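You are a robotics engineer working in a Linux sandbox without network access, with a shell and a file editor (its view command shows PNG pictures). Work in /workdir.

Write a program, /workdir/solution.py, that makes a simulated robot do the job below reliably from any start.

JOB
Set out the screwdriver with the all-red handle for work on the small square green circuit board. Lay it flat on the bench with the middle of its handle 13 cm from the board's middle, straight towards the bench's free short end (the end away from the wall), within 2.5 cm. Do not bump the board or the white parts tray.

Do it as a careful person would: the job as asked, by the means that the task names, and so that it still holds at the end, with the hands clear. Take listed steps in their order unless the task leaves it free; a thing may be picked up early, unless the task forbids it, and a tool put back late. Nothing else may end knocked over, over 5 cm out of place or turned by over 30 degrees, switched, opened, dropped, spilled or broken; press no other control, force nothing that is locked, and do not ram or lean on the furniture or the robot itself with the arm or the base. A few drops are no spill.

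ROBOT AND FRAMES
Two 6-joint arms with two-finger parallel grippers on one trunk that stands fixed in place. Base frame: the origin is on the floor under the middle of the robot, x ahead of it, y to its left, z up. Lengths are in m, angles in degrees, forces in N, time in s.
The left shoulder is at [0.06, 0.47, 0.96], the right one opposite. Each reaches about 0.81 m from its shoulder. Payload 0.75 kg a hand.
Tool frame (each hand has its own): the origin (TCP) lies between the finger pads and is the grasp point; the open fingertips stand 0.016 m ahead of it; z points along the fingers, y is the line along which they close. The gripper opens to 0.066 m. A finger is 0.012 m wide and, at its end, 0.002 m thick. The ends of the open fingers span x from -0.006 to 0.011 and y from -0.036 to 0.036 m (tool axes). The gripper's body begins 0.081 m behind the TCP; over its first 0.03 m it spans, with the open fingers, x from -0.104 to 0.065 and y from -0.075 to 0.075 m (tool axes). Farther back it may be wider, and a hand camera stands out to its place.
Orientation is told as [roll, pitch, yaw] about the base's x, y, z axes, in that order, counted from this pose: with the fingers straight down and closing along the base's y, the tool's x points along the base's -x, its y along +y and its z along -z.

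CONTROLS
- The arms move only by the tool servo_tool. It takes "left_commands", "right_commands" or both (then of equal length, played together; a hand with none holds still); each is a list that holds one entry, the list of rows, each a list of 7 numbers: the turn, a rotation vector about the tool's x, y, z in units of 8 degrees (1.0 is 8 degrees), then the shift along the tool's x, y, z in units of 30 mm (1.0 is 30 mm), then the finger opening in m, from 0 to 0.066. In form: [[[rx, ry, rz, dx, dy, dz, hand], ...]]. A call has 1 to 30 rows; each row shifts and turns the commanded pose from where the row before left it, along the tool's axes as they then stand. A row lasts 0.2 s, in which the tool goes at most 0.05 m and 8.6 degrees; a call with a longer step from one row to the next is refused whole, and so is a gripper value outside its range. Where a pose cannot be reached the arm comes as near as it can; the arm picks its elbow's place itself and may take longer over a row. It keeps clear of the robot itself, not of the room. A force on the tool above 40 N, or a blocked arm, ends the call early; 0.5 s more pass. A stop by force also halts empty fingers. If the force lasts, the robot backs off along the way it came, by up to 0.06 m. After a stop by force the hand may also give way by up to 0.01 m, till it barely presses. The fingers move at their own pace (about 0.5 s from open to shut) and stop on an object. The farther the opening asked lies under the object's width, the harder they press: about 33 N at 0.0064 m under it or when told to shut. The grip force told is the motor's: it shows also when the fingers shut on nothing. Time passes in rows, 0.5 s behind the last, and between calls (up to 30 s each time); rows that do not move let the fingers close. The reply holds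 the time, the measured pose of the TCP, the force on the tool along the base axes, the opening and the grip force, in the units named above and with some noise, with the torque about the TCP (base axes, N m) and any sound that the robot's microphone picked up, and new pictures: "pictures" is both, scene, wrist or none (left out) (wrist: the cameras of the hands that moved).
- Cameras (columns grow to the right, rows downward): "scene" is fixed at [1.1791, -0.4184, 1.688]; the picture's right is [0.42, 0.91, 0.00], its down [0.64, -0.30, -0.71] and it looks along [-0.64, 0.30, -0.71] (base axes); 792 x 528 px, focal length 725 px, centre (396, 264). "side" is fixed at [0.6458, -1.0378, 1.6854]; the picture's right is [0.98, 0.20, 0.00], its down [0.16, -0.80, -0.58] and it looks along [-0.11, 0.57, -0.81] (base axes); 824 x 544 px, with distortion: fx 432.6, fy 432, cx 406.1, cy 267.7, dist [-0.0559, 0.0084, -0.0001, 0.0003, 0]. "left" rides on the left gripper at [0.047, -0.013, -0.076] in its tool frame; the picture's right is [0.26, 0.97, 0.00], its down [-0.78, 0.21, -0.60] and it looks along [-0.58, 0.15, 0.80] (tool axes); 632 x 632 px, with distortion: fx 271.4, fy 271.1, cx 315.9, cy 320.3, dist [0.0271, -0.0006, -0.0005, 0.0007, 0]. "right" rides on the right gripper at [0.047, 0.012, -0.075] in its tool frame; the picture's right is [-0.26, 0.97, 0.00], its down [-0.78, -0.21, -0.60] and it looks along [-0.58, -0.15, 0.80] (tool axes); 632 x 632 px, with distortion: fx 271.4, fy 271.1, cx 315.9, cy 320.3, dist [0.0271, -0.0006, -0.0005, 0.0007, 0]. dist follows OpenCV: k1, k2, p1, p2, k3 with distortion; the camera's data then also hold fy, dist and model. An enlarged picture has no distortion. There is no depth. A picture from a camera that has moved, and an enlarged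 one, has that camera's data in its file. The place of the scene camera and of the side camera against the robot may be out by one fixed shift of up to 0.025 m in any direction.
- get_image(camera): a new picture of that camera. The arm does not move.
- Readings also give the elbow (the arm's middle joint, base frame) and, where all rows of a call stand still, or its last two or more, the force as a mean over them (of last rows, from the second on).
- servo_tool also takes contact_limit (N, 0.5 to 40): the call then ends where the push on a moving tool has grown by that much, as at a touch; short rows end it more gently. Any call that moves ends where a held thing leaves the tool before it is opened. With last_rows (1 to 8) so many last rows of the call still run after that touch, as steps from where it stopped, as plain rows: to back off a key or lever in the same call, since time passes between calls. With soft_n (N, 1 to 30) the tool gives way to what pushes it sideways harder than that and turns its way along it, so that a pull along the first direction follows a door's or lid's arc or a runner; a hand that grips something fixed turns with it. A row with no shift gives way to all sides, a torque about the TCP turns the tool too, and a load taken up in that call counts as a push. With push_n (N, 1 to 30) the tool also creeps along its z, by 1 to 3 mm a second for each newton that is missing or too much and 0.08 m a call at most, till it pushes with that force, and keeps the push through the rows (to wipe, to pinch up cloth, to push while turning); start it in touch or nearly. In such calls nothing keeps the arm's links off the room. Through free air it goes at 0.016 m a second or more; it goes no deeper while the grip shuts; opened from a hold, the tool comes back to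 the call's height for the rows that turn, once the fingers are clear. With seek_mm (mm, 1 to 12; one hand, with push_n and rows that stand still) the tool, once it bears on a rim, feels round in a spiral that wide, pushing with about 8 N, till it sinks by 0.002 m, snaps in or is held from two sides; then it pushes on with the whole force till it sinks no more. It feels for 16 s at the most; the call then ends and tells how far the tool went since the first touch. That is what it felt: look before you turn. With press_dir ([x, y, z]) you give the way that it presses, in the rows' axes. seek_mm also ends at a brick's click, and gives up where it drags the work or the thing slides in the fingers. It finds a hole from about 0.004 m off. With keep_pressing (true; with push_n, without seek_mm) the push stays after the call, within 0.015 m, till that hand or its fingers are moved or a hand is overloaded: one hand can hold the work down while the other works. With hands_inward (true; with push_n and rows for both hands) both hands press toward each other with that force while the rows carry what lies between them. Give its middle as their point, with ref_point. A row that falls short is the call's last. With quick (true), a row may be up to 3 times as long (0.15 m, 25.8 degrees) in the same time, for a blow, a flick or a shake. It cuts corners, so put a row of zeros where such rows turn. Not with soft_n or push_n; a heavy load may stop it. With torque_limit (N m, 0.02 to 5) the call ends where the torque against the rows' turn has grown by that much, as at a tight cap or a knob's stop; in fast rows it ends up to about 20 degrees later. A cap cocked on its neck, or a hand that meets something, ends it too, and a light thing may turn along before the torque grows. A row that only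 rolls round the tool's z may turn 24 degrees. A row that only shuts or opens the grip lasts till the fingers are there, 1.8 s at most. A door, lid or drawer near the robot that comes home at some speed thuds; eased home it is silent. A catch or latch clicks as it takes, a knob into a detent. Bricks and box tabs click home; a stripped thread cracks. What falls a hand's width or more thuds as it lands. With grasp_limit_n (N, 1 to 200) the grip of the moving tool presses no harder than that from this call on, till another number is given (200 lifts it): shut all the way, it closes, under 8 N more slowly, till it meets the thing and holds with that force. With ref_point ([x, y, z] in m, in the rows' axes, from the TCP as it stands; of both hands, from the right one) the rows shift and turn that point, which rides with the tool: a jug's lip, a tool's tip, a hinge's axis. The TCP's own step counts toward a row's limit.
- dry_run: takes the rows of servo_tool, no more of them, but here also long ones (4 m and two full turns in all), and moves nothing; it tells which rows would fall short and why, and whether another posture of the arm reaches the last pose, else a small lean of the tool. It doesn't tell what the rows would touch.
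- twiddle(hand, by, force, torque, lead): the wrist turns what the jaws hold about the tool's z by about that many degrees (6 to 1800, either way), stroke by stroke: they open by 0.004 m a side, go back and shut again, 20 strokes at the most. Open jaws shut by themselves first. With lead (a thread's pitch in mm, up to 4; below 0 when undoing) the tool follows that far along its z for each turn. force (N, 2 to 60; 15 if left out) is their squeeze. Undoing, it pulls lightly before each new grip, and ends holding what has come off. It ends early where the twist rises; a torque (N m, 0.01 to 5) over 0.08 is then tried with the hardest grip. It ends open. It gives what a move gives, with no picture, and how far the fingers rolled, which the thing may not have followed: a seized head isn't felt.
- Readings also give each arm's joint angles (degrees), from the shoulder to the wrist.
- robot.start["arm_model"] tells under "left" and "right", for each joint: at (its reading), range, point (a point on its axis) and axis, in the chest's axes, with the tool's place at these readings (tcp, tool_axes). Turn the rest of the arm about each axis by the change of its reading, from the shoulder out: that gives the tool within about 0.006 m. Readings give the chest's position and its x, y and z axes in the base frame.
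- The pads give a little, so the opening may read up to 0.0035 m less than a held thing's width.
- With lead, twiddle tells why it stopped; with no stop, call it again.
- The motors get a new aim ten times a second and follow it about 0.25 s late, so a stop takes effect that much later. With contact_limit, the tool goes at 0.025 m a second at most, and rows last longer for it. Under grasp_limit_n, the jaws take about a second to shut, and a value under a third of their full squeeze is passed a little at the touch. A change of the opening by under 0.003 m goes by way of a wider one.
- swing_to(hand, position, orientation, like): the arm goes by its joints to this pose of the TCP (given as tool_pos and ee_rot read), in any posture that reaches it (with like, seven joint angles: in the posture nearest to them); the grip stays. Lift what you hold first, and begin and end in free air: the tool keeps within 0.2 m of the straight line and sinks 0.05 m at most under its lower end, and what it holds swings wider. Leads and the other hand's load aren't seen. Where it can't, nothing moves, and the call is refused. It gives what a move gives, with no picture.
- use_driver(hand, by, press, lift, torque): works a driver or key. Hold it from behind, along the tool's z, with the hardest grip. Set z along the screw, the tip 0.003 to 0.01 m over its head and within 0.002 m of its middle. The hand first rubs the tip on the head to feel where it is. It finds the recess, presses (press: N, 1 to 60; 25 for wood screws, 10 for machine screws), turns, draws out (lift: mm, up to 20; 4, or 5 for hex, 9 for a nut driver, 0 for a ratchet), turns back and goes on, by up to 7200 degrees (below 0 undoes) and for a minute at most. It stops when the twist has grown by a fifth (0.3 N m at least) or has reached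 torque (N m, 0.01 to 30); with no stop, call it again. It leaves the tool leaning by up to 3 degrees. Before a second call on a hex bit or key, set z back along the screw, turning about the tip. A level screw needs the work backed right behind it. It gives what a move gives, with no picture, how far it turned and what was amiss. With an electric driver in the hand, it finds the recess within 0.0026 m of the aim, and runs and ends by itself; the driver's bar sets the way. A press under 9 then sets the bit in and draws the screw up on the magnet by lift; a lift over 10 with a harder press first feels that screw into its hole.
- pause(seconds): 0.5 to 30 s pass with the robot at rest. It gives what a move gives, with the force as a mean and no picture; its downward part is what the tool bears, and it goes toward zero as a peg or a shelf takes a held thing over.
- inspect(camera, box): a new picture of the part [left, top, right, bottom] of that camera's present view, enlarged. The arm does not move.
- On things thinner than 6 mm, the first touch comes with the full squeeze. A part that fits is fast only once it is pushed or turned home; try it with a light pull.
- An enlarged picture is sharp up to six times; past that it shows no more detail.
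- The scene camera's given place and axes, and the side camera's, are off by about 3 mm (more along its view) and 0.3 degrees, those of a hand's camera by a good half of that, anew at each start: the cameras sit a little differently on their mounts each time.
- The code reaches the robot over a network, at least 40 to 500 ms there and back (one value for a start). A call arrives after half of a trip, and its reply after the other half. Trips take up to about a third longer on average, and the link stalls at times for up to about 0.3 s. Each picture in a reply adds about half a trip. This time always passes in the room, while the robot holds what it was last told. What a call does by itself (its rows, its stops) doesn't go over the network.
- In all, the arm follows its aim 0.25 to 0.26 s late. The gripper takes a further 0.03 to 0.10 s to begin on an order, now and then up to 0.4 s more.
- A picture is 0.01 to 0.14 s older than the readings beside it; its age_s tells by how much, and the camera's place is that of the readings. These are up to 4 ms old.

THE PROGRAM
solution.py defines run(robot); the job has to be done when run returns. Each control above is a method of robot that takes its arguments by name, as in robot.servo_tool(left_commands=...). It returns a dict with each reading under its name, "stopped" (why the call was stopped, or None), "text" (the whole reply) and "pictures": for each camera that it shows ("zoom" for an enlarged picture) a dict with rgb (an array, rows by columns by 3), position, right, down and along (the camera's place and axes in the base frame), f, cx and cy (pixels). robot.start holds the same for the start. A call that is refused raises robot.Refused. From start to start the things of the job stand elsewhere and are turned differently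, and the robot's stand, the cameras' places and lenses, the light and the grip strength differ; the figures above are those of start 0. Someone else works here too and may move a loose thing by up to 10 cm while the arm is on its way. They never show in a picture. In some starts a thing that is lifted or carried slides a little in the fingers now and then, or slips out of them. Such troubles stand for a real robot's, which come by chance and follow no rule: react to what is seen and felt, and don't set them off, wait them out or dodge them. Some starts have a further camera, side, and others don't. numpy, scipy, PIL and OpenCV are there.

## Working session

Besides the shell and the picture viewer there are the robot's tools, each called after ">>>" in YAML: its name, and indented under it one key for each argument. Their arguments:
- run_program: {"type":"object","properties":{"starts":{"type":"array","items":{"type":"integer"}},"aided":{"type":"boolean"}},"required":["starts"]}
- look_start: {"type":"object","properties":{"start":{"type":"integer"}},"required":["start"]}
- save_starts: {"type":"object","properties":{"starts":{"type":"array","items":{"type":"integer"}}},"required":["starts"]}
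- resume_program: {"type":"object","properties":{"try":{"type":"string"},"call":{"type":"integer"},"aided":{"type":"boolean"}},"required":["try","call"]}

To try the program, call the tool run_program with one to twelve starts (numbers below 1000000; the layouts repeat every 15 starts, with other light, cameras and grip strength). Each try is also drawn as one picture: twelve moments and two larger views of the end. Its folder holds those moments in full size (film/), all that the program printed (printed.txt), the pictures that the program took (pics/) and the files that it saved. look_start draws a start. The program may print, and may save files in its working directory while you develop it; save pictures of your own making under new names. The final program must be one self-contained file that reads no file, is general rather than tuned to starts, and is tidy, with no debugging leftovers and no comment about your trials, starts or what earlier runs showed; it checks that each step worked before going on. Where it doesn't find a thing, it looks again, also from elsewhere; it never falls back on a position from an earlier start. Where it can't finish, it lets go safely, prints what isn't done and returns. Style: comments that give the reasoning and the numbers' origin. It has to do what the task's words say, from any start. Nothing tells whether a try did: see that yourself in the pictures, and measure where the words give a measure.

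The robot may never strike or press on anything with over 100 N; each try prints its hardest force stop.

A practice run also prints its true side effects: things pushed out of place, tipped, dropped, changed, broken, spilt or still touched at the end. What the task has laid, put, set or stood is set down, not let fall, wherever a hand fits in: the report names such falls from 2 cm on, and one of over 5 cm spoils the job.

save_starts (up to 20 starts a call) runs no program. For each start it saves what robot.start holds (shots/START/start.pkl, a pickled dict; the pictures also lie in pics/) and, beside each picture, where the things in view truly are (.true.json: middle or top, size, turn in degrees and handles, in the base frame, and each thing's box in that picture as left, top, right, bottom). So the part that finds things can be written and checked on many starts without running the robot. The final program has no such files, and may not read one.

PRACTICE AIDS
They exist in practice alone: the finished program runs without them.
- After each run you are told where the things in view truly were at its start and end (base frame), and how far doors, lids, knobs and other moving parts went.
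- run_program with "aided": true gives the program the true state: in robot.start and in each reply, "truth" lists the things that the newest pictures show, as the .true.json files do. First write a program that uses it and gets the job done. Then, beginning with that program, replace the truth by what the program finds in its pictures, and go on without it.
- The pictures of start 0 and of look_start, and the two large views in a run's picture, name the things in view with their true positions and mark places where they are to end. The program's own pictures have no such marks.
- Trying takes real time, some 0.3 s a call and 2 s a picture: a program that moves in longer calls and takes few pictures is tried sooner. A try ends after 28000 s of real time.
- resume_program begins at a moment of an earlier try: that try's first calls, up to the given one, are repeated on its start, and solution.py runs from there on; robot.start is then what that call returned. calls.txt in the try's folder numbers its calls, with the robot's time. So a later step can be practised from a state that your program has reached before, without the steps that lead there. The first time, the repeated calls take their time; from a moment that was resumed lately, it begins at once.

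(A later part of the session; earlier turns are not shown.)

```bash
cd /workdir && ls && ls src runs && cat src/a_head.py && cat src/b_vision.py
```

```text
bd.py
exp1.py
fr.py
kin.py
lay.py
mont.py
pics
prof.py
px.pkl
runs
shots
solution.py
src
start0
summ.py
t1.py
t2.py
t3.py
t4.py
t5.py
v1.py
vis.py
runs:
002_start0
003_start1
003_start10
003_start13
003_start14
003_start16
003_start17
003_start2
003_start3
003_start5
003_start7
003_start8
003_start9
006_start0
006_start7
007_start0
007_start2
007_start5

src:
a_head.py
b_vision.py
c_arm.py
x_exp.py
"""Lay the red screwdriver on the bench, 13 cm from the green board towards the free end.

The fixed cameras tell where the things lie relative to each other; their unknown shift
drops out of such differences. The hand's camera tells where the handle lies relative to
the fingers, whatever the joint readings say. The job is a loop: look, move the
screwdriver, look again, until it is measured to lie at the goal.
Lengths are in m and angles in degrees unless a name says otherwise.
"""
from dataclasses import dataclass, replace
from itertools import product

import cv2
import numpy as np
from scipy import ndimage
from scipy.optimize import least_squares, minimize
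from scipy.spatial.transform import Rotation

# ---- The job ----
GOAL_DISTANCE = 0.13
GOAL_TOLERANCE = 0.025

# ---- The things, measured in enlarged pictures ----
BENCH_Z = 0.78  # first guess only: the handle's apparent size corrects it for each camera
# The handle is a body of revolution: (place on its axis from its middle, radius), from
# the collar, where the shaft comes out, to the butt.
HANDLE_PROFILE = np.array([(-40, 4.0), (-37.5, 9.2), (-32, 10.3), (-20, 9.0), (-4, 11.4),
                           (0, 11.7), (30, 11.7), (36, 10.5), (40, 7.3)]) / 1000
HANDLE_RADIUS = 0.0117
SHAFT_TIP = -0.099  # on the same axis
BOARD_SIDE = 0.05
BOARD_TOP = 0.007
TRAY_SIZE = (0.09, 0.056)
TRAY_TOP = 0.034

UP = np.array([0.0, 0.0, 1.0])


def unit(v):
    return v / np.linalg.norm(v, axis=-1, keepdims=True)


def heading(degrees):
    return np.array([np.cos(np.radians(degrees)), np.sin(np.radians(degrees)), 0.0])


def yaw_of(v):
    return np.degrees(np.arctan2(v[1], v[0]))


def turn(axis, degrees):
    return Rotation.from_rotvec(np.radians(degrees) * np.asarray(axis, float)).as_matrix()


def flat_distance(a, b):
    return np.linalg.norm((a - b)[..., :2], axis=-1)


# ======================================== Seeing ========================================

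def grid(half, step, yaw=0.0):
    """The coordinates of a square grid's points, along and across the direction yaw."""
    offsets = np.arange(-round(half / step), round(half / step) + 1) * step
    x, y = np.meshgrid(offsets, offsets)
    c, s, _ = heading(yaw)
    return x * c + y * s, y * c - x * s


class View:
    """A picture with its camera's geometry."""

    def __init__(self, picture):
        self.rgb = np.asarray(picture["rgb"], np.float32)
        self.size = np.array(self.rgb.shape[1::-1])
        self.position = np.asarray(picture["position"], float)
        self.axes = np.array([picture[k] for k in ("right", "down", "along")], float)
        self.f = np.array([picture["f"], picture.get("fy", picture["f"])])
        # The given centre counts from the first pixel's corner, arrays from its middle.
        self.centre = np.array([picture["cx"], picture["cy"]]) - 0.5
        self.dist = np.asarray(picture.get("dist", np.zeros(5)), float)
        self._blurred = {0.0: self.rgb}

    def _distort(self, xy):
        k1, k2, p1, p2, k3 = self.dist
        x, y = xy[..., 0], xy[..., 1]
        r2 = np.minimum(x * x + y * y, 4.0)  # the polynomial folds back far outside the picture
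        k = 1 + r2 * (k1 + r2 * (k2 + r2 * k3))
        return np.stack([x * k + 2 * p1 * x * y + p2 * (r2 + 2 * x * x),
                         y * k + 2 * p2 * x * y + p1 * (r2 + 2 * y * y)], -1)

    def project(self, points):
        local = (points - self.position) @ self.axes.T
        xy = np.clip(local[..., :2] / np.maximum(local[..., 2:], 1e-4), -3, 3)
        return self._distort(xy) * self.f + self.centre

    def rays(self, pixels):
        seen = (pixels - self.centre) / self.f
        xy = seen.copy()
        for _ in range(8):
            xy += seen - self._distort(xy)
        return unit(xy @ self.axes[:2] + self.axes[2])

    def inside(self, pixels, margin=0):
        return np.all((pixels >= margin) & (pixels <= self.size - 1 - margin), -1)

    def pixel_size(self, point):
        return np.linalg.norm(point - self.position) / self.f[0]

    def colours(self, pixels, blur=0.0):
        """The picture's colours at a two-dimensional array of pixel places."""
        blur = round(blur, 1) if blur > 0.4 else 0.0
        if blur not in self._blurred:
            self._blurred[blur] = cv2.GaussianBlur(self.rgb, (0, 0), blur)
        return cv2.remap(self._blurred[blur], pixels.astype(np.float32), None,
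                         cv2.INTER_LINEAR, borderMode=cv2.BORDER_REPLICATE)

    def top_view(self, centre, half, step):
        """The level plane through centre, seen from above: colours, places, where it shows."""
        x, y = grid(half, step)
        places = centre + np.stack([x, y, 0 * x], -1)
        pixels = self.project(places)
        shown = self.inside(pixels)
        rgb = self.colours(pixels, 0.4 * step / self.pixel_size(centre))
        rgb[~shown] = np.median(rgb[shown], axis=0) if shown.any() else 0
        return rgb, places, shown


def ramp(value, low, high):
    return np.clip((value - low) / (high - low), 0, 1)


def redness(rgb):
    """How much a colour is like the handle's, 0 to 1.

    With growing light the handle goes from dark red through full red to pink, so the R - G
    that sets it off from the reddish bench peaks at middling R. Its G - B stays near a
    sixth of R - G, while that of the orange propellers is about a half.
    """
    r, g, b = np.moveaxis(rgb, -1, 0)
    least = np.interp(r, (50, 128, 160, 192, 224, 250), (12, 58, 60, 46, 22, 14))
    return np.float32(ramp(r - g - least, -12, 12) * ramp(0.25 * (r - g) - (g - b), -20, -8))


@dataclass
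class Handle:
    middle: np.ndarray
    axis: np.ndarray     # from the collar to the butt
    score: float = 0.0   # how well a picture bears it out, 0 to 1

    def at(self, along):
        return self.middle + np.multiply.outer(along, self.axis)

    def across(self):
        side = unit(np.cross(UP, self.axis))
        return side, np.cross(self.axis, side)


def _profile_distances(step=0.00025, reach=0.07):
    """Signed distance to the handle's surface, tabled over (place on the axis, radius)."""
    half = np.vstack([[HANDLE_PROFILE[0, 0], 0], HANDLE_PROFILE, [HANDLE_PROFILE[-1, 0], 0]])
    cells = np.stack(np.meshgrid(np.arange(-reach, reach, step), np.arange(0, reach / 2, step),
                                 indexing="ij"), -1)
    table = np.full(cells.shape[:2], np.inf)
    for a, b in zip(half, half[1:]):
        t = np.clip((cells - a) @ (b - a) / ((b - a) @ (b - a)), 0, 1)
        table = np.minimum(table, np.linalg.norm(cells - a - t[..., None] * (b - a), axis=-1))
    table[cells[..., 1] < np.interp(cells[..., 0], *HANDLE_PROFILE.T, left=0, right=0)] *= -1
    return lambda along, radius: ndimage.map_coordinates(
        table, [(along + reach) / step, radius / step], order=1, mode="nearest")


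handle_distance = _profile_distances()


def ray_misses(origin, rays, handle):
    """By how much each ray misses the handle: zero on its outline, negative inside it."""
    depth = rays @ (handle.middle - origin)
    steps = depth[:, None] + np.linspace(-0.045, 0.045, 91)
    points = origin - handle.middle + rays[:, None] * steps[..., None]
    along = points @ handle.axis
    radius = np.sqrt(np.maximum((points ** 2).sum(-1) - along ** 2, 0))
    return handle_distance(along, radius).min(1)


def handle_outline(view, handle, count=120):
    """Pixels around the handle's silhouette, their outward normals, and pixels within it."""
    side, top = handle.across()
    angles = np.linspace(0, 2 * np.pi, 40, endpoint=False)
    ring = np.outer(np.cos(angles), side) + np.outer(np.sin(angles), top)
    rings = view.project(np.array([handle.at(s) + r * ring for s, r in HANDLE_PROFILE]))
    low = rings.min((0, 1))
    scale = 300 / max(np.ptp(rings, axis=(0, 1)).max(), 1.0)  # drawn large, for sub-pixel places
    mask = np.zeros((304, 304), np.uint8)
    drawn = np.round((rings - low) * scale + 1).astype(np.int32)
    for a, b in zip(drawn, drawn[1:]):
        cv2.fillConvexPoly(mask, cv2.convexHull(np.vstack([a, b])), 1)
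    edge = cv2.findContours(mask, cv2.RETR_EXTERNAL, cv2.CHAIN_APPROX_NONE)[0][0][:, 0]
    tangent = np.roll(edge, -5, 0) - np.roll(edge, 5, 0) + 1e-9
    normals = unit(np.stack([-tangent[:, 1], tangent[:, 0]], -1))
    pick = np.linspace(0, len(edge), count, endpoint=False).astype(int)
    within = np.argwhere(cv2.erode(mask, np.ones((13, 13)))[::6, ::6])[:, ::-1] * 6
    return (edge[pick] - 1) / scale + low, normals[pick], (within - 1) / scale + low


def outline_edges(view, handle, reach):
    """The best edge from red to not red within reach of each outline point, and its strength."""
    points, normals, _ = handle_outline(view, handle)
    pixel = view.pixel_size(handle.middle)
    span = max(1.2, 0.0006 / pixel)  # half the length over which an edge is taken, px
    step = span / 3
    half = int(max(reach / pixel, 1.5) / step) + 11
    offsets = np.arange(-half, half + 1) * step
    rgb = view.colours(points[:, None] + normals[:, None] * offsets[:, None], span / 2)
    deeper, inner, outer = rgb[:, :-20], rgb[:, 7:-13], rgb[:, 13:-7]
    # A silhouette is a step; the shading and the highlights on the handle are slopes.
    strength = (np.linalg.norm(inner - outer, axis=-1)
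                - 0.7 * np.linalg.norm(deeper - inner, axis=-1))
    strength *= (0.15 + 0.85 * redness(inner)) * (1 - 0.7 * redness(outer))
    best = np.argmax(strength[:, 1:-1], 1) + 1
    a, b, c = (strength[np.arange(len(best)), best + k] for k in (-1, 0, 1))
    between = np.clip((a - c) / (2 * np.minimum(a - 2 * b + c, -1e-6)), -1, 1)
    edges = points + normals * (offsets[best + 10] + between * step)[:, None]
    return edges, b * view.inside(edges, 2)


def fit_handle(view, guess, height_sigma, tilt_sigma, reaches=(0.007, 0.004, 0.002, 0.0012)):
    """Move the guess until its silhouette lies on the picture's edges.

    The sigmas tell how far the guess's height and tilt may be trusted. The score is the
    share of the outline that has an edge on it, times the share of the inside that is red.
    """
    side, top = guess.across()

    def moved(x):  # three shifts in mm, then yaw and tilt in degrees
        return Handle(guess.middle + x[:3] / 1000,
                      unit(guess.axis + np.radians(x[3]) * side + np.radians(x[4]) * top))

    sigmas = np.array([50, 50, height_sigma * 1000, 30, tilt_sigma])
    noise = max(0.0003, 0.4 * view.pixel_size(guess.middle))
    x = np.zeros(5)
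    for reach in reaches:
        edges, strength = outline_edges(view, moved(x), reach)
        rays = view.rays(edges[strength > 6])
        if len(rays) < 30:
            return replace(guess, score=0.0)
        scale = max(noise, reach / 4)

        def residuals(x):
            miss = ray_misses(view.position, rays, moved(x)) / scale
            # Cauchy's loss against stray edges; neighbouring edges err alike, hence the 0.5.
            return np.r_[0.5 * np.sign(miss) * np.sqrt(np.log1p(miss ** 2)), x / sigmas]

        def slopes(x):
            here = residuals(x)
            return np.stack([(residuals(x + d) - here) / 0.02 for d in np.eye(5) * 0.02], 1)

        x = least_squares(residuals, x, slopes, max_nfev=12, ftol=1e-4).x
    handle = moved(x)
    edges, strength = outline_edges(view, handle, 0.002)
    on_outline = np.abs(ray_misses(view.position, view.rays(edges), handle)) < 2.5 * noise
    within = handle_outline(view, handle)[2]
    red = redness(view.colours(within[None])) > 0.3 if len(within) else [0]
    return replace(handle, score=np.mean(on_outline & (strength > 6)) * np.mean(red))


def handle_candidates(view, centre, half):
    """Red bars of about the handle's size in the plane through centre, the likeliest first."""
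    step = 0.002
    rgb, places, _ = view.top_view(centre, half, step)
    red = redness(rgb)
    best, best_yaw = np.zeros_like(red), np.zeros_like(red)
    for yaw in range(0, 180, 15):
        along, across = np.abs(grid(0.056, step, yaw))
        bar = (along < 0.038) & (across < 0.010)
        around = (along < 0.054) & (across < 0.028) & ((along > 0.044) | (across > 0.016))
        response = cv2.filter2D(red, -1, np.float32(bar / bar.sum() - around / around.sum()))
        best_yaw[response > best] = yaw
        best = np.maximum(best, response)
    return [Handle(places[i], heading(best_yaw[i])) for i in peaks(best, 0.25, 20)]


def peaks(response, least, apart):
    """Indices of the local maxima above least, the highest first."""
    found, left = [], response.copy()
    while len(found) < 4 and left.max() > least:
        row, col = np.unravel_index(left.argmax(), left.shape)
        found.append((row, col))
        left[max(row - apart, 0):row + apart + 1, max(col - apart, 0):col + apart + 1] = least
    return found


def find_handle(view, centre, half, height_sigma, tilt_sigma):
    """The screwdriver's handle within half of centre, or None. The neck tells its ends apart."""
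    for guess in handle_candidates(view, centre, half)[:2]:
        fits = [fit_handle(view, replace(guess, axis=way * guess.axis), height_sigma, tilt_sigma)
                for way in (1, -1)]
        best = max(fits, key=lambda fit: fit.score)
        if best.score > 0.6:
            return best
    return None


@dataclass
class Box:
    """An upright box on the bench that must not be touched."""
    middle: np.ndarray  # of its foot, on the bench's surface
    yaw: float
    size: tuple
    top: float
    score: float = 0.0

    def gap(self, points):
        """Level distance of points from its footprint."""
        local = np.abs((points - self.middle) @ turn(UP, self.yaw))[..., :2]
        return np.linalg.norm(np.maximum(local - np.divide(self.size, 2), 0), axis=-1)

    def distance(self, points):
        return np.hypot(self.gap(points), np.maximum(points[..., 2] - self.middle[2] - self.top, 0))


def board_pattern(step, yaw=0.0):
    """G - R over the board and the bench around it: green, but for four pads and a chip.

    Glare bleaches the board but leaves it greener than the bench and than its copper
    pads, so this pattern is matched by correlation, whatever its contrast.
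    """
    u, v = np.abs(grid(0.036, step / 3, yaw))
    pads = (np.abs(u - 0.010) < 0.004) & (np.abs(v - 0.017) < 0.005)
    pattern = (np.maximum(u, v) < BOARD_SIDE / 2) - 1.4 * pads - 0.8 * (np.maximum(u, v) < 0.003)
    return cv2.GaussianBlur(np.float32(pattern), (0, 0), 2.0)[::3, ::3]


def board_candidates(view, centre, half, step):
    """Places within half of centre (on the bench) that look like the board, the best first."""
    rgb, places, shown = view.top_view(centre + BOARD_TOP * UP, half, step)
    green = rgb[..., 1] - rgb[..., 0]
    yaws = np.arange(0, 180, 10)
    responses = np.array([cv2.matchTemplate(green, board_pattern(step, yaw), cv2.TM_CCOEFF_NORMED)
                          for yaw in yaws])
    border = (len(green) - responses.shape[1]) // 2
    best = np.pad(responses.max(0), border) * shown
    best_yaw = np.pad(yaws[responses.argmax(0)], border)
    return [Box(places[i] - BOARD_TOP * UP, best_yaw[i], (BOARD_SIDE,) * 2, BOARD_TOP, best[i])
            for i in peaks(best, 0.4, border)]


def find_board(view, centre, half):
    """The board near centre, or None. Its apparent size gives its distance and so its height."""
    step = 0.001
    guesses = board_candidates(view, centre, half, step)
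    if not guesses:
        return None
    guess = guesses[0]
    pattern = unit((board_pattern(step) - board_pattern(step).mean()).ravel())
    plate = np.stack([*grid(0.036, step), np.full(board_pattern(step).shape, BOARD_TOP)], -1)
    blur = 0.4 * step / view.pixel_size(centre)

    def placed(x):  # two shifts in mm, a turn in degrees, and the distance in per cent
        middle = guess.middle + [x[0] / 1000, x[1] / 1000, 0]
        return replace(guess, middle=middle + (middle - view.position) * x[3] / 100,
                       yaw=guess.yaw + x[2])

    def mismatch(x):
        board = placed(x)
        rgb = view.colours(view.project(board.middle + plate @ turn(UP, board.yaw).T), blur)
        green = (rgb[..., 1] - rgb[..., 0]).ravel()
        return -pattern @ unit(green - green.mean() + 1e-9) + 1e-4 * x[3] ** 2

    best = minimize(mismatch, np.zeros(4), method="Nelder-Mead", options={
        "initial_simplex": np.vstack([np.zeros(4), np.diag([1, 1, 3, 2])]), "xatol": 0.03})
    return replace(placed(best.x), score=-best.fun) if -best.fun > 0.72 else None


def tray_candidates(view, centre, half, step):
    """Places where all four sides of the tray's rim show as pale, straight edges."""
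    rgb, places, shown = view.top_view(centre + TRAY_TOP * UP, half, step)
    grey = cv2.GaussianBlur(rgb.min(-1), (0, 0), 0.7)
    gx, gy = (cv2.Sobel(grey, -1, *order) / 8 for order in ((1, 0), (0, 1)))
    pale = ramp(cv2.dilate(grey, np.ones((3, 3))), 70, 120) * shown
    best, best_yaw = np.zeros_like(grey), np.zeros_like(grey)
    for yaw in range(0, 180, 5):
        sides = []
        for angle, (length, width) in ((yaw, TRAY_SIZE), (yaw + 90, TRAY_SIZE[::-1])):
            c, s, _ = heading(angle)
            edge = ramp(np.abs(gy * c - gx * s) - 2 * np.abs(gx * c + gy * s), 0, 6)
            edge = np.float32(cv2.dilate(edge, np.ones((3, 3))) * pale)
            along, across = grid(0.056, step, angle)
            for offset in (width / 2 - 0.001, 0.001 - width / 2):  # the wall is 2 mm thick
                line = (np.abs(along) < length / 2 - 0.004) * ramp(np.abs(across - offset), step, 0)
                sides.append(cv2.filter2D(edge, -1, np.float32(line / line.sum())))
        response = (np.min(sides, 0) + np.mean(sides, 0)) / 2
        best_yaw[response > best] = yaw
        best = np.maximum(best, response)
    return [Box(places[i] - TRAY_TOP * UP, best_yaw[i], TRAY_SIZE, TRAY_TOP, best[i])
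            for i in peaks(best, 0.4, round(0.03 / step))]


@dataclass
class Bench:
    inward: np.ndarray    # from the long edge at the robot across the bench
    free_way: np.ndarray  # along that edge, to the free short end
    corner: np.ndarray    # where the two meet

    def margin(self, points):
        """How far points lie inside those two edges."""
        return np.minimum((points - self.corner) @ self.inward, (self.corner - points) @ self.free_way)


def find_bench(view, point):
    """The bench's near edge and free end, seen from a point on its top, or None.

    Both are straight lines beyond which the yellowish floor shows. At the other end the
    bench meets the wall, so no such line is found there.
    """
    step = 0.004
    rgb, _, shown = view.top_view(point, 1.2, step)
    yellow = (rgb[..., 1] - rgb[..., 2]) / (rgb[..., 1] + 20)
    offsets = grid(1.2, step)[0][0]

    def floor_begins(yaw):
        """At each offset along yaw (columns) and across it (rows): floor beyond, none before?"""
        spin = cv2.getRotationMatrix2D((len(offsets) // 2,) * 2, yaw, 1)
        image, seen = (cv2.warpAffine(np.float32(a), spin, a.shape) for a in (yellow, shown))
        rise = ramp(np.roll(image, -2, 1) - np.roll(image, 2, 1), 0, 0.1)
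        rise -= ramp(np.roll(image, 2, 1) - np.roll(image, -2, 1), 0, 0.1)
        return rise * (cv2.erode(seen, np.ones((7, 7))) > 0.99)

    def best_line(yaw, beyond, across):
        """(length seen, offset) of the best such line within the given stretches."""
        rows = (offsets >= min(across)) & (offsets <= max(across))
        length = floor_begins(yaw)[rows].sum(0) * step
        length *= (offsets >= min(beyond)) & (offsets <= max(beyond))
        return length.max(), offsets[length.argmax()]

    def near_edge(yaw):  # it lies between the point and the robot's plate, which ends at x = 0.2
        return best_line(yaw, (0.02, point[0] - 0.22), (-0.7, 0.7))

    yaw = max(np.arange(150, 211, 2.0), key=near_edge)
    yaw = max(yaw + np.arange(-1.5, 1.6, 0.25), key=near_edge)
    length, depth = near_edge(yaw)
    ends = [(*best_line(yaw + 90 * way, (0.1, 1.15), (-way * depth, way * (0.6 - depth))), way)
            for way in (1, -1)]
    end_length, distance, way = max(ends)
    if length < 0.2 or end_length < 0.1 or end_length < 1.5 * min(ends)[0]:
        return None
    free_way = heading(yaw + 90 * way)
    return Bench(-heading(yaw), free_way, point + depth * heading(yaw) + distance * free_way)
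```

```bash
cd /workdir && cat src/c_arm.py && cat src/x_exp.py
```

```text
# ======================================== Moving ========================================

FINGERS_DOWN = np.diag([-1.0, 1.0, -1.0])  # the tool's axes at roll = pitch = yaw = 0
WIDE_OPEN = 0.066


class Setback(Exception):
    """A step did not work out; the hand backs away and the job goes on with a new look."""


def rotation_between(a, b):
    """The rotation vector, in a's axes and in radians, that turns orientation a into b."""
    return cv2.Rodrigues(a.T @ b)[0].ravel()


@dataclass
class Pose:
    position: np.ndarray
    axes: np.ndarray

    def shifted(self, by):
        return Pose(self.position + by, self.axes)

    def to_base(self, points):
        return self.position + points @ self.axes.T

    def to_tool(self, points):
        return (points - self.position) @ self.axes

    def line_to(self, other, step, degrees=4.0):
        """Evenly spaced poses up to the other, this one left out."""
        rotation = rotation_between(self.axes, other.axes)
        way = other.position - self.position
        count = int(np.ceil(max(1e-6, np.linalg.norm(way) / step,
                                np.degrees(np.linalg.norm(rotation)) / degrees)))
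        return [Pose(self.position + way * k / count,
                     self.axes @ cv2.Rodrigues(rotation * k / count)[0])
                for k in range(1, count + 1)]


class Arm:
    """One arm's kinematics, and moves that make up for its joints' friction."""

    def __init__(self, robot, side):
        self.robot, self.side = robot, side
        model = robot.start["arm_model"][side]
        chest = Pose(np.array(robot.start["chest position"]), np.array(robot.start["chest axes"]).T)
        self.real = np.any(model["axis"], axis=1)  # one of the seven listed joints is a dummy
        self.joint_axes = unit(np.array(model["axis"])[self.real] @ chest.axes.T)
        self.joint_points = chest.to_base(np.array(model["point"])[self.real])
        self.joints_at = np.array(model["at"])[self.real]
        self.limits = np.array(model["range"])[self.real].T
        self.tool_at = Pose(chest.to_base(np.array(model["tcp"])),
                            chest.axes @ Rotation.from_matrix(np.array(model["tool_axes"]).T).as_matrix())
        self.shoulder = self.joint_points[1]
        self.wrist_length = np.linalg.norm(self.tool_at.position - self.joint_points[4])
        self.read(robot.start)
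        self.aim, self.aim_known = self.pose, True  # the commanded pose, which rows start from
        self.opening = min(self.width, WIDE_OPEN)
        self.lag_error = np.zeros((2, 6))

    def read(self, reply):
        self.pose = Pose(np.array(reply[f"{self.side}_tool_pos"]), Rotation.from_euler(
            "xyz", reply[f"{self.side}_ee_rot"], degrees=True).as_matrix() @ FINGERS_DOWN)
        self.joints = np.array(reply[f"{self.side}_joint angles"])[self.real]
        self.width = reply[f"{self.side}_gripper_width"]

    def chain(self, joints):
        """The tool's pose, and each joint's place and axis."""
        rotation, shift, points, axes = np.eye(3), np.zeros(3), [], []
        for axis, point, angle in zip(self.joint_axes, self.joint_points,
                                      np.radians(joints - self.joints_at)):
            points.append(shift + rotation @ point)
            axes.append(rotation @ axis)
            rotation = rotation @ cv2.Rodrigues(axis * angle)[0]
            shift = points[-1] - rotation @ point
        tool = Pose(shift + rotation @ self.tool_at.position, rotation @ self.tool_at.axes)
        return tool, np.array(points), np.array(axes)

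    def solve(self, pose, seed):
        """The joint angles near seed that give pose (Newton's method), or None."""
        joints = np.array(seed, float)
        for _ in range(40):
            tool, points, axes = self.chain(joints)
            error = np.r_[pose.position - tool.position,
                          tool.axes @ rotation_between(tool.axes, pose.axes)]
            if np.abs(error).max() < 2e-5:
                within = np.all((joints > self.limits[0] + 3) & (joints < self.limits[1] - 3))
                return joints if within else None
            jacobian = np.hstack([np.cross(axes, tool.position - points), axes]).T
            step = np.degrees(np.linalg.solve(jacobian.T @ jacobian + 1e-6 * np.eye(6),
                                              jacobian.T @ error))
            joints += step * min(1, 15 / np.abs(step).max())
        return None

    def solve_path(self, poses, seed):
        path = []
        for pose in poses:
            seed = self.solve(pose, seed)
            if seed is None:
                return None
            path.append(seed)

    def stretch(self, pose):
        """Distance from the shoulder to the wrist; upper arm and forearm add up to 0.606."""
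        return np.linalg.norm(pose.position - self.wrist_length * pose.axes[:, 2] - self.shoulder)

    def lags(self, joints):
        """Reading minus command of each joint, while it falls (row 0) and rises (row 1).

        Measured in free air. The shoulder's friction grows with its load: lifting a
        stretched arm, it trails by 2 degrees, which leaves the tool 2 cm low.
        """
        out = flat_distance(self.chain(joints)[1][4], self.shoulder) - 0.5
        return self.lag_error + [[0.07, 1.85 + 6.0 * out, 0.33 - 2.6 * out, 0.15, 0.2, 0.1],
                                 [-0.25, -0.45 + 2.7 * out, -0.58 - 2.4 * out, -0.05, -0.2, -0.15]]

    def follow(self, path, opening=None, free=True):
        """Take the joints through path, a row for each entry, each led by its expected lag.

        free tells that nothing will be touched, so that the lags left at the end are the
        joints' own and can correct the model.
        """
        aimed = self.solve(self.aim, self.joints)
        lag = np.zeros(6) if aimed is None else self.joints - aimed
        start, turned_at, rising = self.joints, self.joints.copy(), np.full(6, -1)
        aims = []
        for joints in path:
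            moves = np.abs(joints - turned_at) > 0.12  # less than this is the readings' rounding
            rising[moves] = (joints > turned_at)[moves]
            turned_at[moves] = joints[moves]
            lag = np.where(rising < 0, lag, self.lags(joints)[rising, range(6)])
            aims.append(self.chain(joints - lag)[0])
        self.send(aims, opening)
        if free and self.aim_known:
            surprise = self.joints - path[-1]
            steady = (rising >= 0) & ((self.joints - start) * (2 * rising - 1) > 0.3)
            for j in np.flatnonzero(steady[:3]):
                self.lag_error[rising[j], j] += 0.7 * np.clip(surprise[j], -0.8, 0.8)
            self.lag_error[:, 3:] += 0.8 * surprise[3:] * (rising[3:] >= 0)  # mostly the hand's weight

    def send(self, aims, opening=None, rest=2):
        """Command the given poses, one a row, and then rest for some rows."""
        self.opening = self.opening if opening is None else opening
        poses = [self.aim]
        for aim in aims + (aims[-1:] or poses) * rest:
            poses += poses[-1].line_to(aim, 0.048, 8.0)  # a row's limits
        rows = [[*map(float, np.degrees(rotation_between(a.axes, b.axes)) / 8),
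                 *map(float, a.to_tool(b.position) / 0.03), float(self.opening)]
                for a, b in zip(poses, poses[1:])]
        for first in range(0, len(rows), 30):
            reply = self.robot.servo_tool(**{f"{self.side}_commands": [rows[first:first + 30]]},
                                          pictures="none")
            self.read(reply)
            played = poses[first:first + 31]
            self.aim = played[-1]
            if reply["stopped"]:
                # The command now lies on the path, about as far along as the tool got.
                self.aim = min(played, key=lambda p: np.linalg.norm(p.position - self.pose.position))
                self.aim_known = False
                raise Setback(reply["stopped"])

    def move(self, *poses, step=0.015, opening=None, free=True):
        """Go along straight lines through the poses, by step in each row of 0.2 s."""
        path = self.solve_path(polyline([self.pose, *poses], step), self.joints)
        if path is None:
            raise Setback("the way is out of the arm's reach")
        self.follow(path, opening, free)

    def swing(self, joints, opening=None):
        """Go to the joint angles evenly, for long ways high above the bench."""
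        count = int(np.abs(joints - self.joints).max() / 4) + 1
        self.follow(np.linspace(self.joints, joints, count + 1)[1:], opening)

    def set_fingers(self, opening):
        self.send([], opening, rest=4)

    def regain_aim(self):
        """After a stop, make the commanded pose known again by giving it outright."""
        if not self.aim_known:
            aim = self.pose
            angles = Rotation.from_matrix(aim.axes @ FINGERS_DOWN).as_euler("xyz", degrees=True)
            like = np.zeros(len(self.real))
            like[self.real] = self.joints
            reply = self.robot.swing_to(hand=self.side, position=aim.position.tolist(),
                                        orientation=angles.tolist(), like=like.tolist())
            self.read(reply)
            self.aim, self.aim_known = aim, not reply["stopped"]


def polyline(poses, step, degrees=4.0):
    return [p for a, b in zip(poses, poses[1:]) for p in a.line_to(b, step, degrees)]


import pickle
def grasp_pose(h,pitch,roll,along,opening,clear=0.002):
    tilt=turn(UP,yaw_of(h.axis))@turn([1,0,0],roll)
    axes=tilt@turn([0,1,0],-pitch)@FINGERS_DOWN
    tips=np.array([[x,y,.016] for x in(-.006,.011) for y in(-opening/2-.003,opening/2+.003)])
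    up=tilt@UP
    return Pose(h.at(along)+up*(clear-HANDLE_RADIUS-(tips@axes[2]).min())/up[2],axes)
def run(robot):
    np.set_printoptions(suppress=True,precision=1,linewidth=200)
    s=robot.start;T={t['name']:t for t in s['truth']}
    true=Handle(np.array(T['red screwdriver']['centre'])+[.0295,0,-.0003],heading(0)); board=np.array(T['power board']['centre'])
    arms=[Arm(robot,'left'),Arm(robot,'right')]
    arms.sort(key=lambda a:flat_distance(a.shoulder,true.middle)); arm,other=arms
    sg=1 if arm.side=='left' else -1
    other.swing(np.array([-20,0,75,0,105,0.]))
    for pitch,roll in((30,0),(35,0),(40,0),(45,0),(45,-8*sg)):
        if arm.stretch(grasp_pose(true,pitch,roll,-.006,.044))<.578: break
    G=lambda h:grasp_pose(h,pitch,roll,-.006,.044)
    print(arm.side,pitch,roll,arm.stretch(G(true)))
    LOG=[]
    def go(p,tag,**k):
        arm.move(p,**k); print(tag,'err',(arm.pose.position-p.position)*1000,np.degrees(rotation_between(p.axes,arm.pose.axes)),'q',arm.joints,'F',last['r'][arm.side+'_contact_force'],'w',arm.width)
    last={}; sv=robot.servo_tool
    class R:
        start=s
        def servo_tool(self,**k): last['r']=sv(**k); return last['r']
    arm.robot=R()
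    def look(h,tag,**k):
        r=robot.get_image(camera=arm.side); v=View(r['pictures'][arm.side])
        tr={t['name']:t for t in r['truth']}.get('red screwdriver')
        f=find_handle(v,h.middle,.07,.012,4) if tag=='hover' else fit_handle(v,h,.006,4)
        LOG.append((tag,r['pictures'][arm.side],(arm.pose.position,arm.pose.axes),tr,None if f is None else (f.middle,f.axis)))
        if f is None: print(tag,'not found',tr); return h
        tm=np.array(tr['centre'])-.0295*heading(tr['yaw'])
        print('  ',tag,'score %.2f'%f.score,'fit-true',(f.middle-tm)*1000,'yaw %.1f tilt %.1f'%(yaw_of(f.axis),np.degrees(f.axis[2])),'in tool',arm.pose.to_tool(f.middle)*1000,tr['centre'],tr['yaw'],tr['tilt'])
        return f if f.score>.4 else h
    try:
        h=true
        go(G(h).shifted([-.06,0,.11]),'hover',step=.03); h=look(h,'hover')
        go(G(h).shifted([-.035,0,.06]),'mid'); h=look(h,'mid')
        go(G(h).shifted([-.014,0,.026]),'near',step=.01,opening=.044); h=look(h,'near')
        go(G(h).shifted([-.004,0,.008]),'low',step=.006); h=look(h,'low')
        go(G(h),'down',step=.004,free=False); h=look(h,'down')
        arm.set_fingers(0); print('width',arm.width,last['r'][arm.side+'_finger_force']); h=look(h,'shut')
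        g=arm.pose; hm,ha=g.to_tool(h.middle),h.axis@g.axes
        H=lambda:Handle(arm.pose.to_base(hm),arm.pose.axes@ha)
        go(g.shifted([-.02,0,.03]),'lift',step=.008); look(H(),'lift')
        goal=board+[0,.13,0]; goal[2]=h.middle[2]
        yaw=min(yaw_of(goal-arm.shoulder),-20)
        A=turn(UP,yaw)@g.axes; P=Pose(goal-A@hm,A)
        go(P.shifted([0,0,.028]),'carry',step=.012); look(H(),'carry')
        for dz in (.012,.006,.002,-.002,-.006,-.010):
            go(P.shifted([0,0,dz]),'put %.3f'%dz,step=.004,free=dz>.01); h=look(H(),'put')
        arm.set_fingers(.044); h=look(h,'open')
        go(arm.pose.shifted([0,0,.08]),'up'); look(h,'up')
    except Setback as e: print('SETBACK',e,last['r']['text'])
    pickle.dump(LOG,open('log.pkl','wb'))
```

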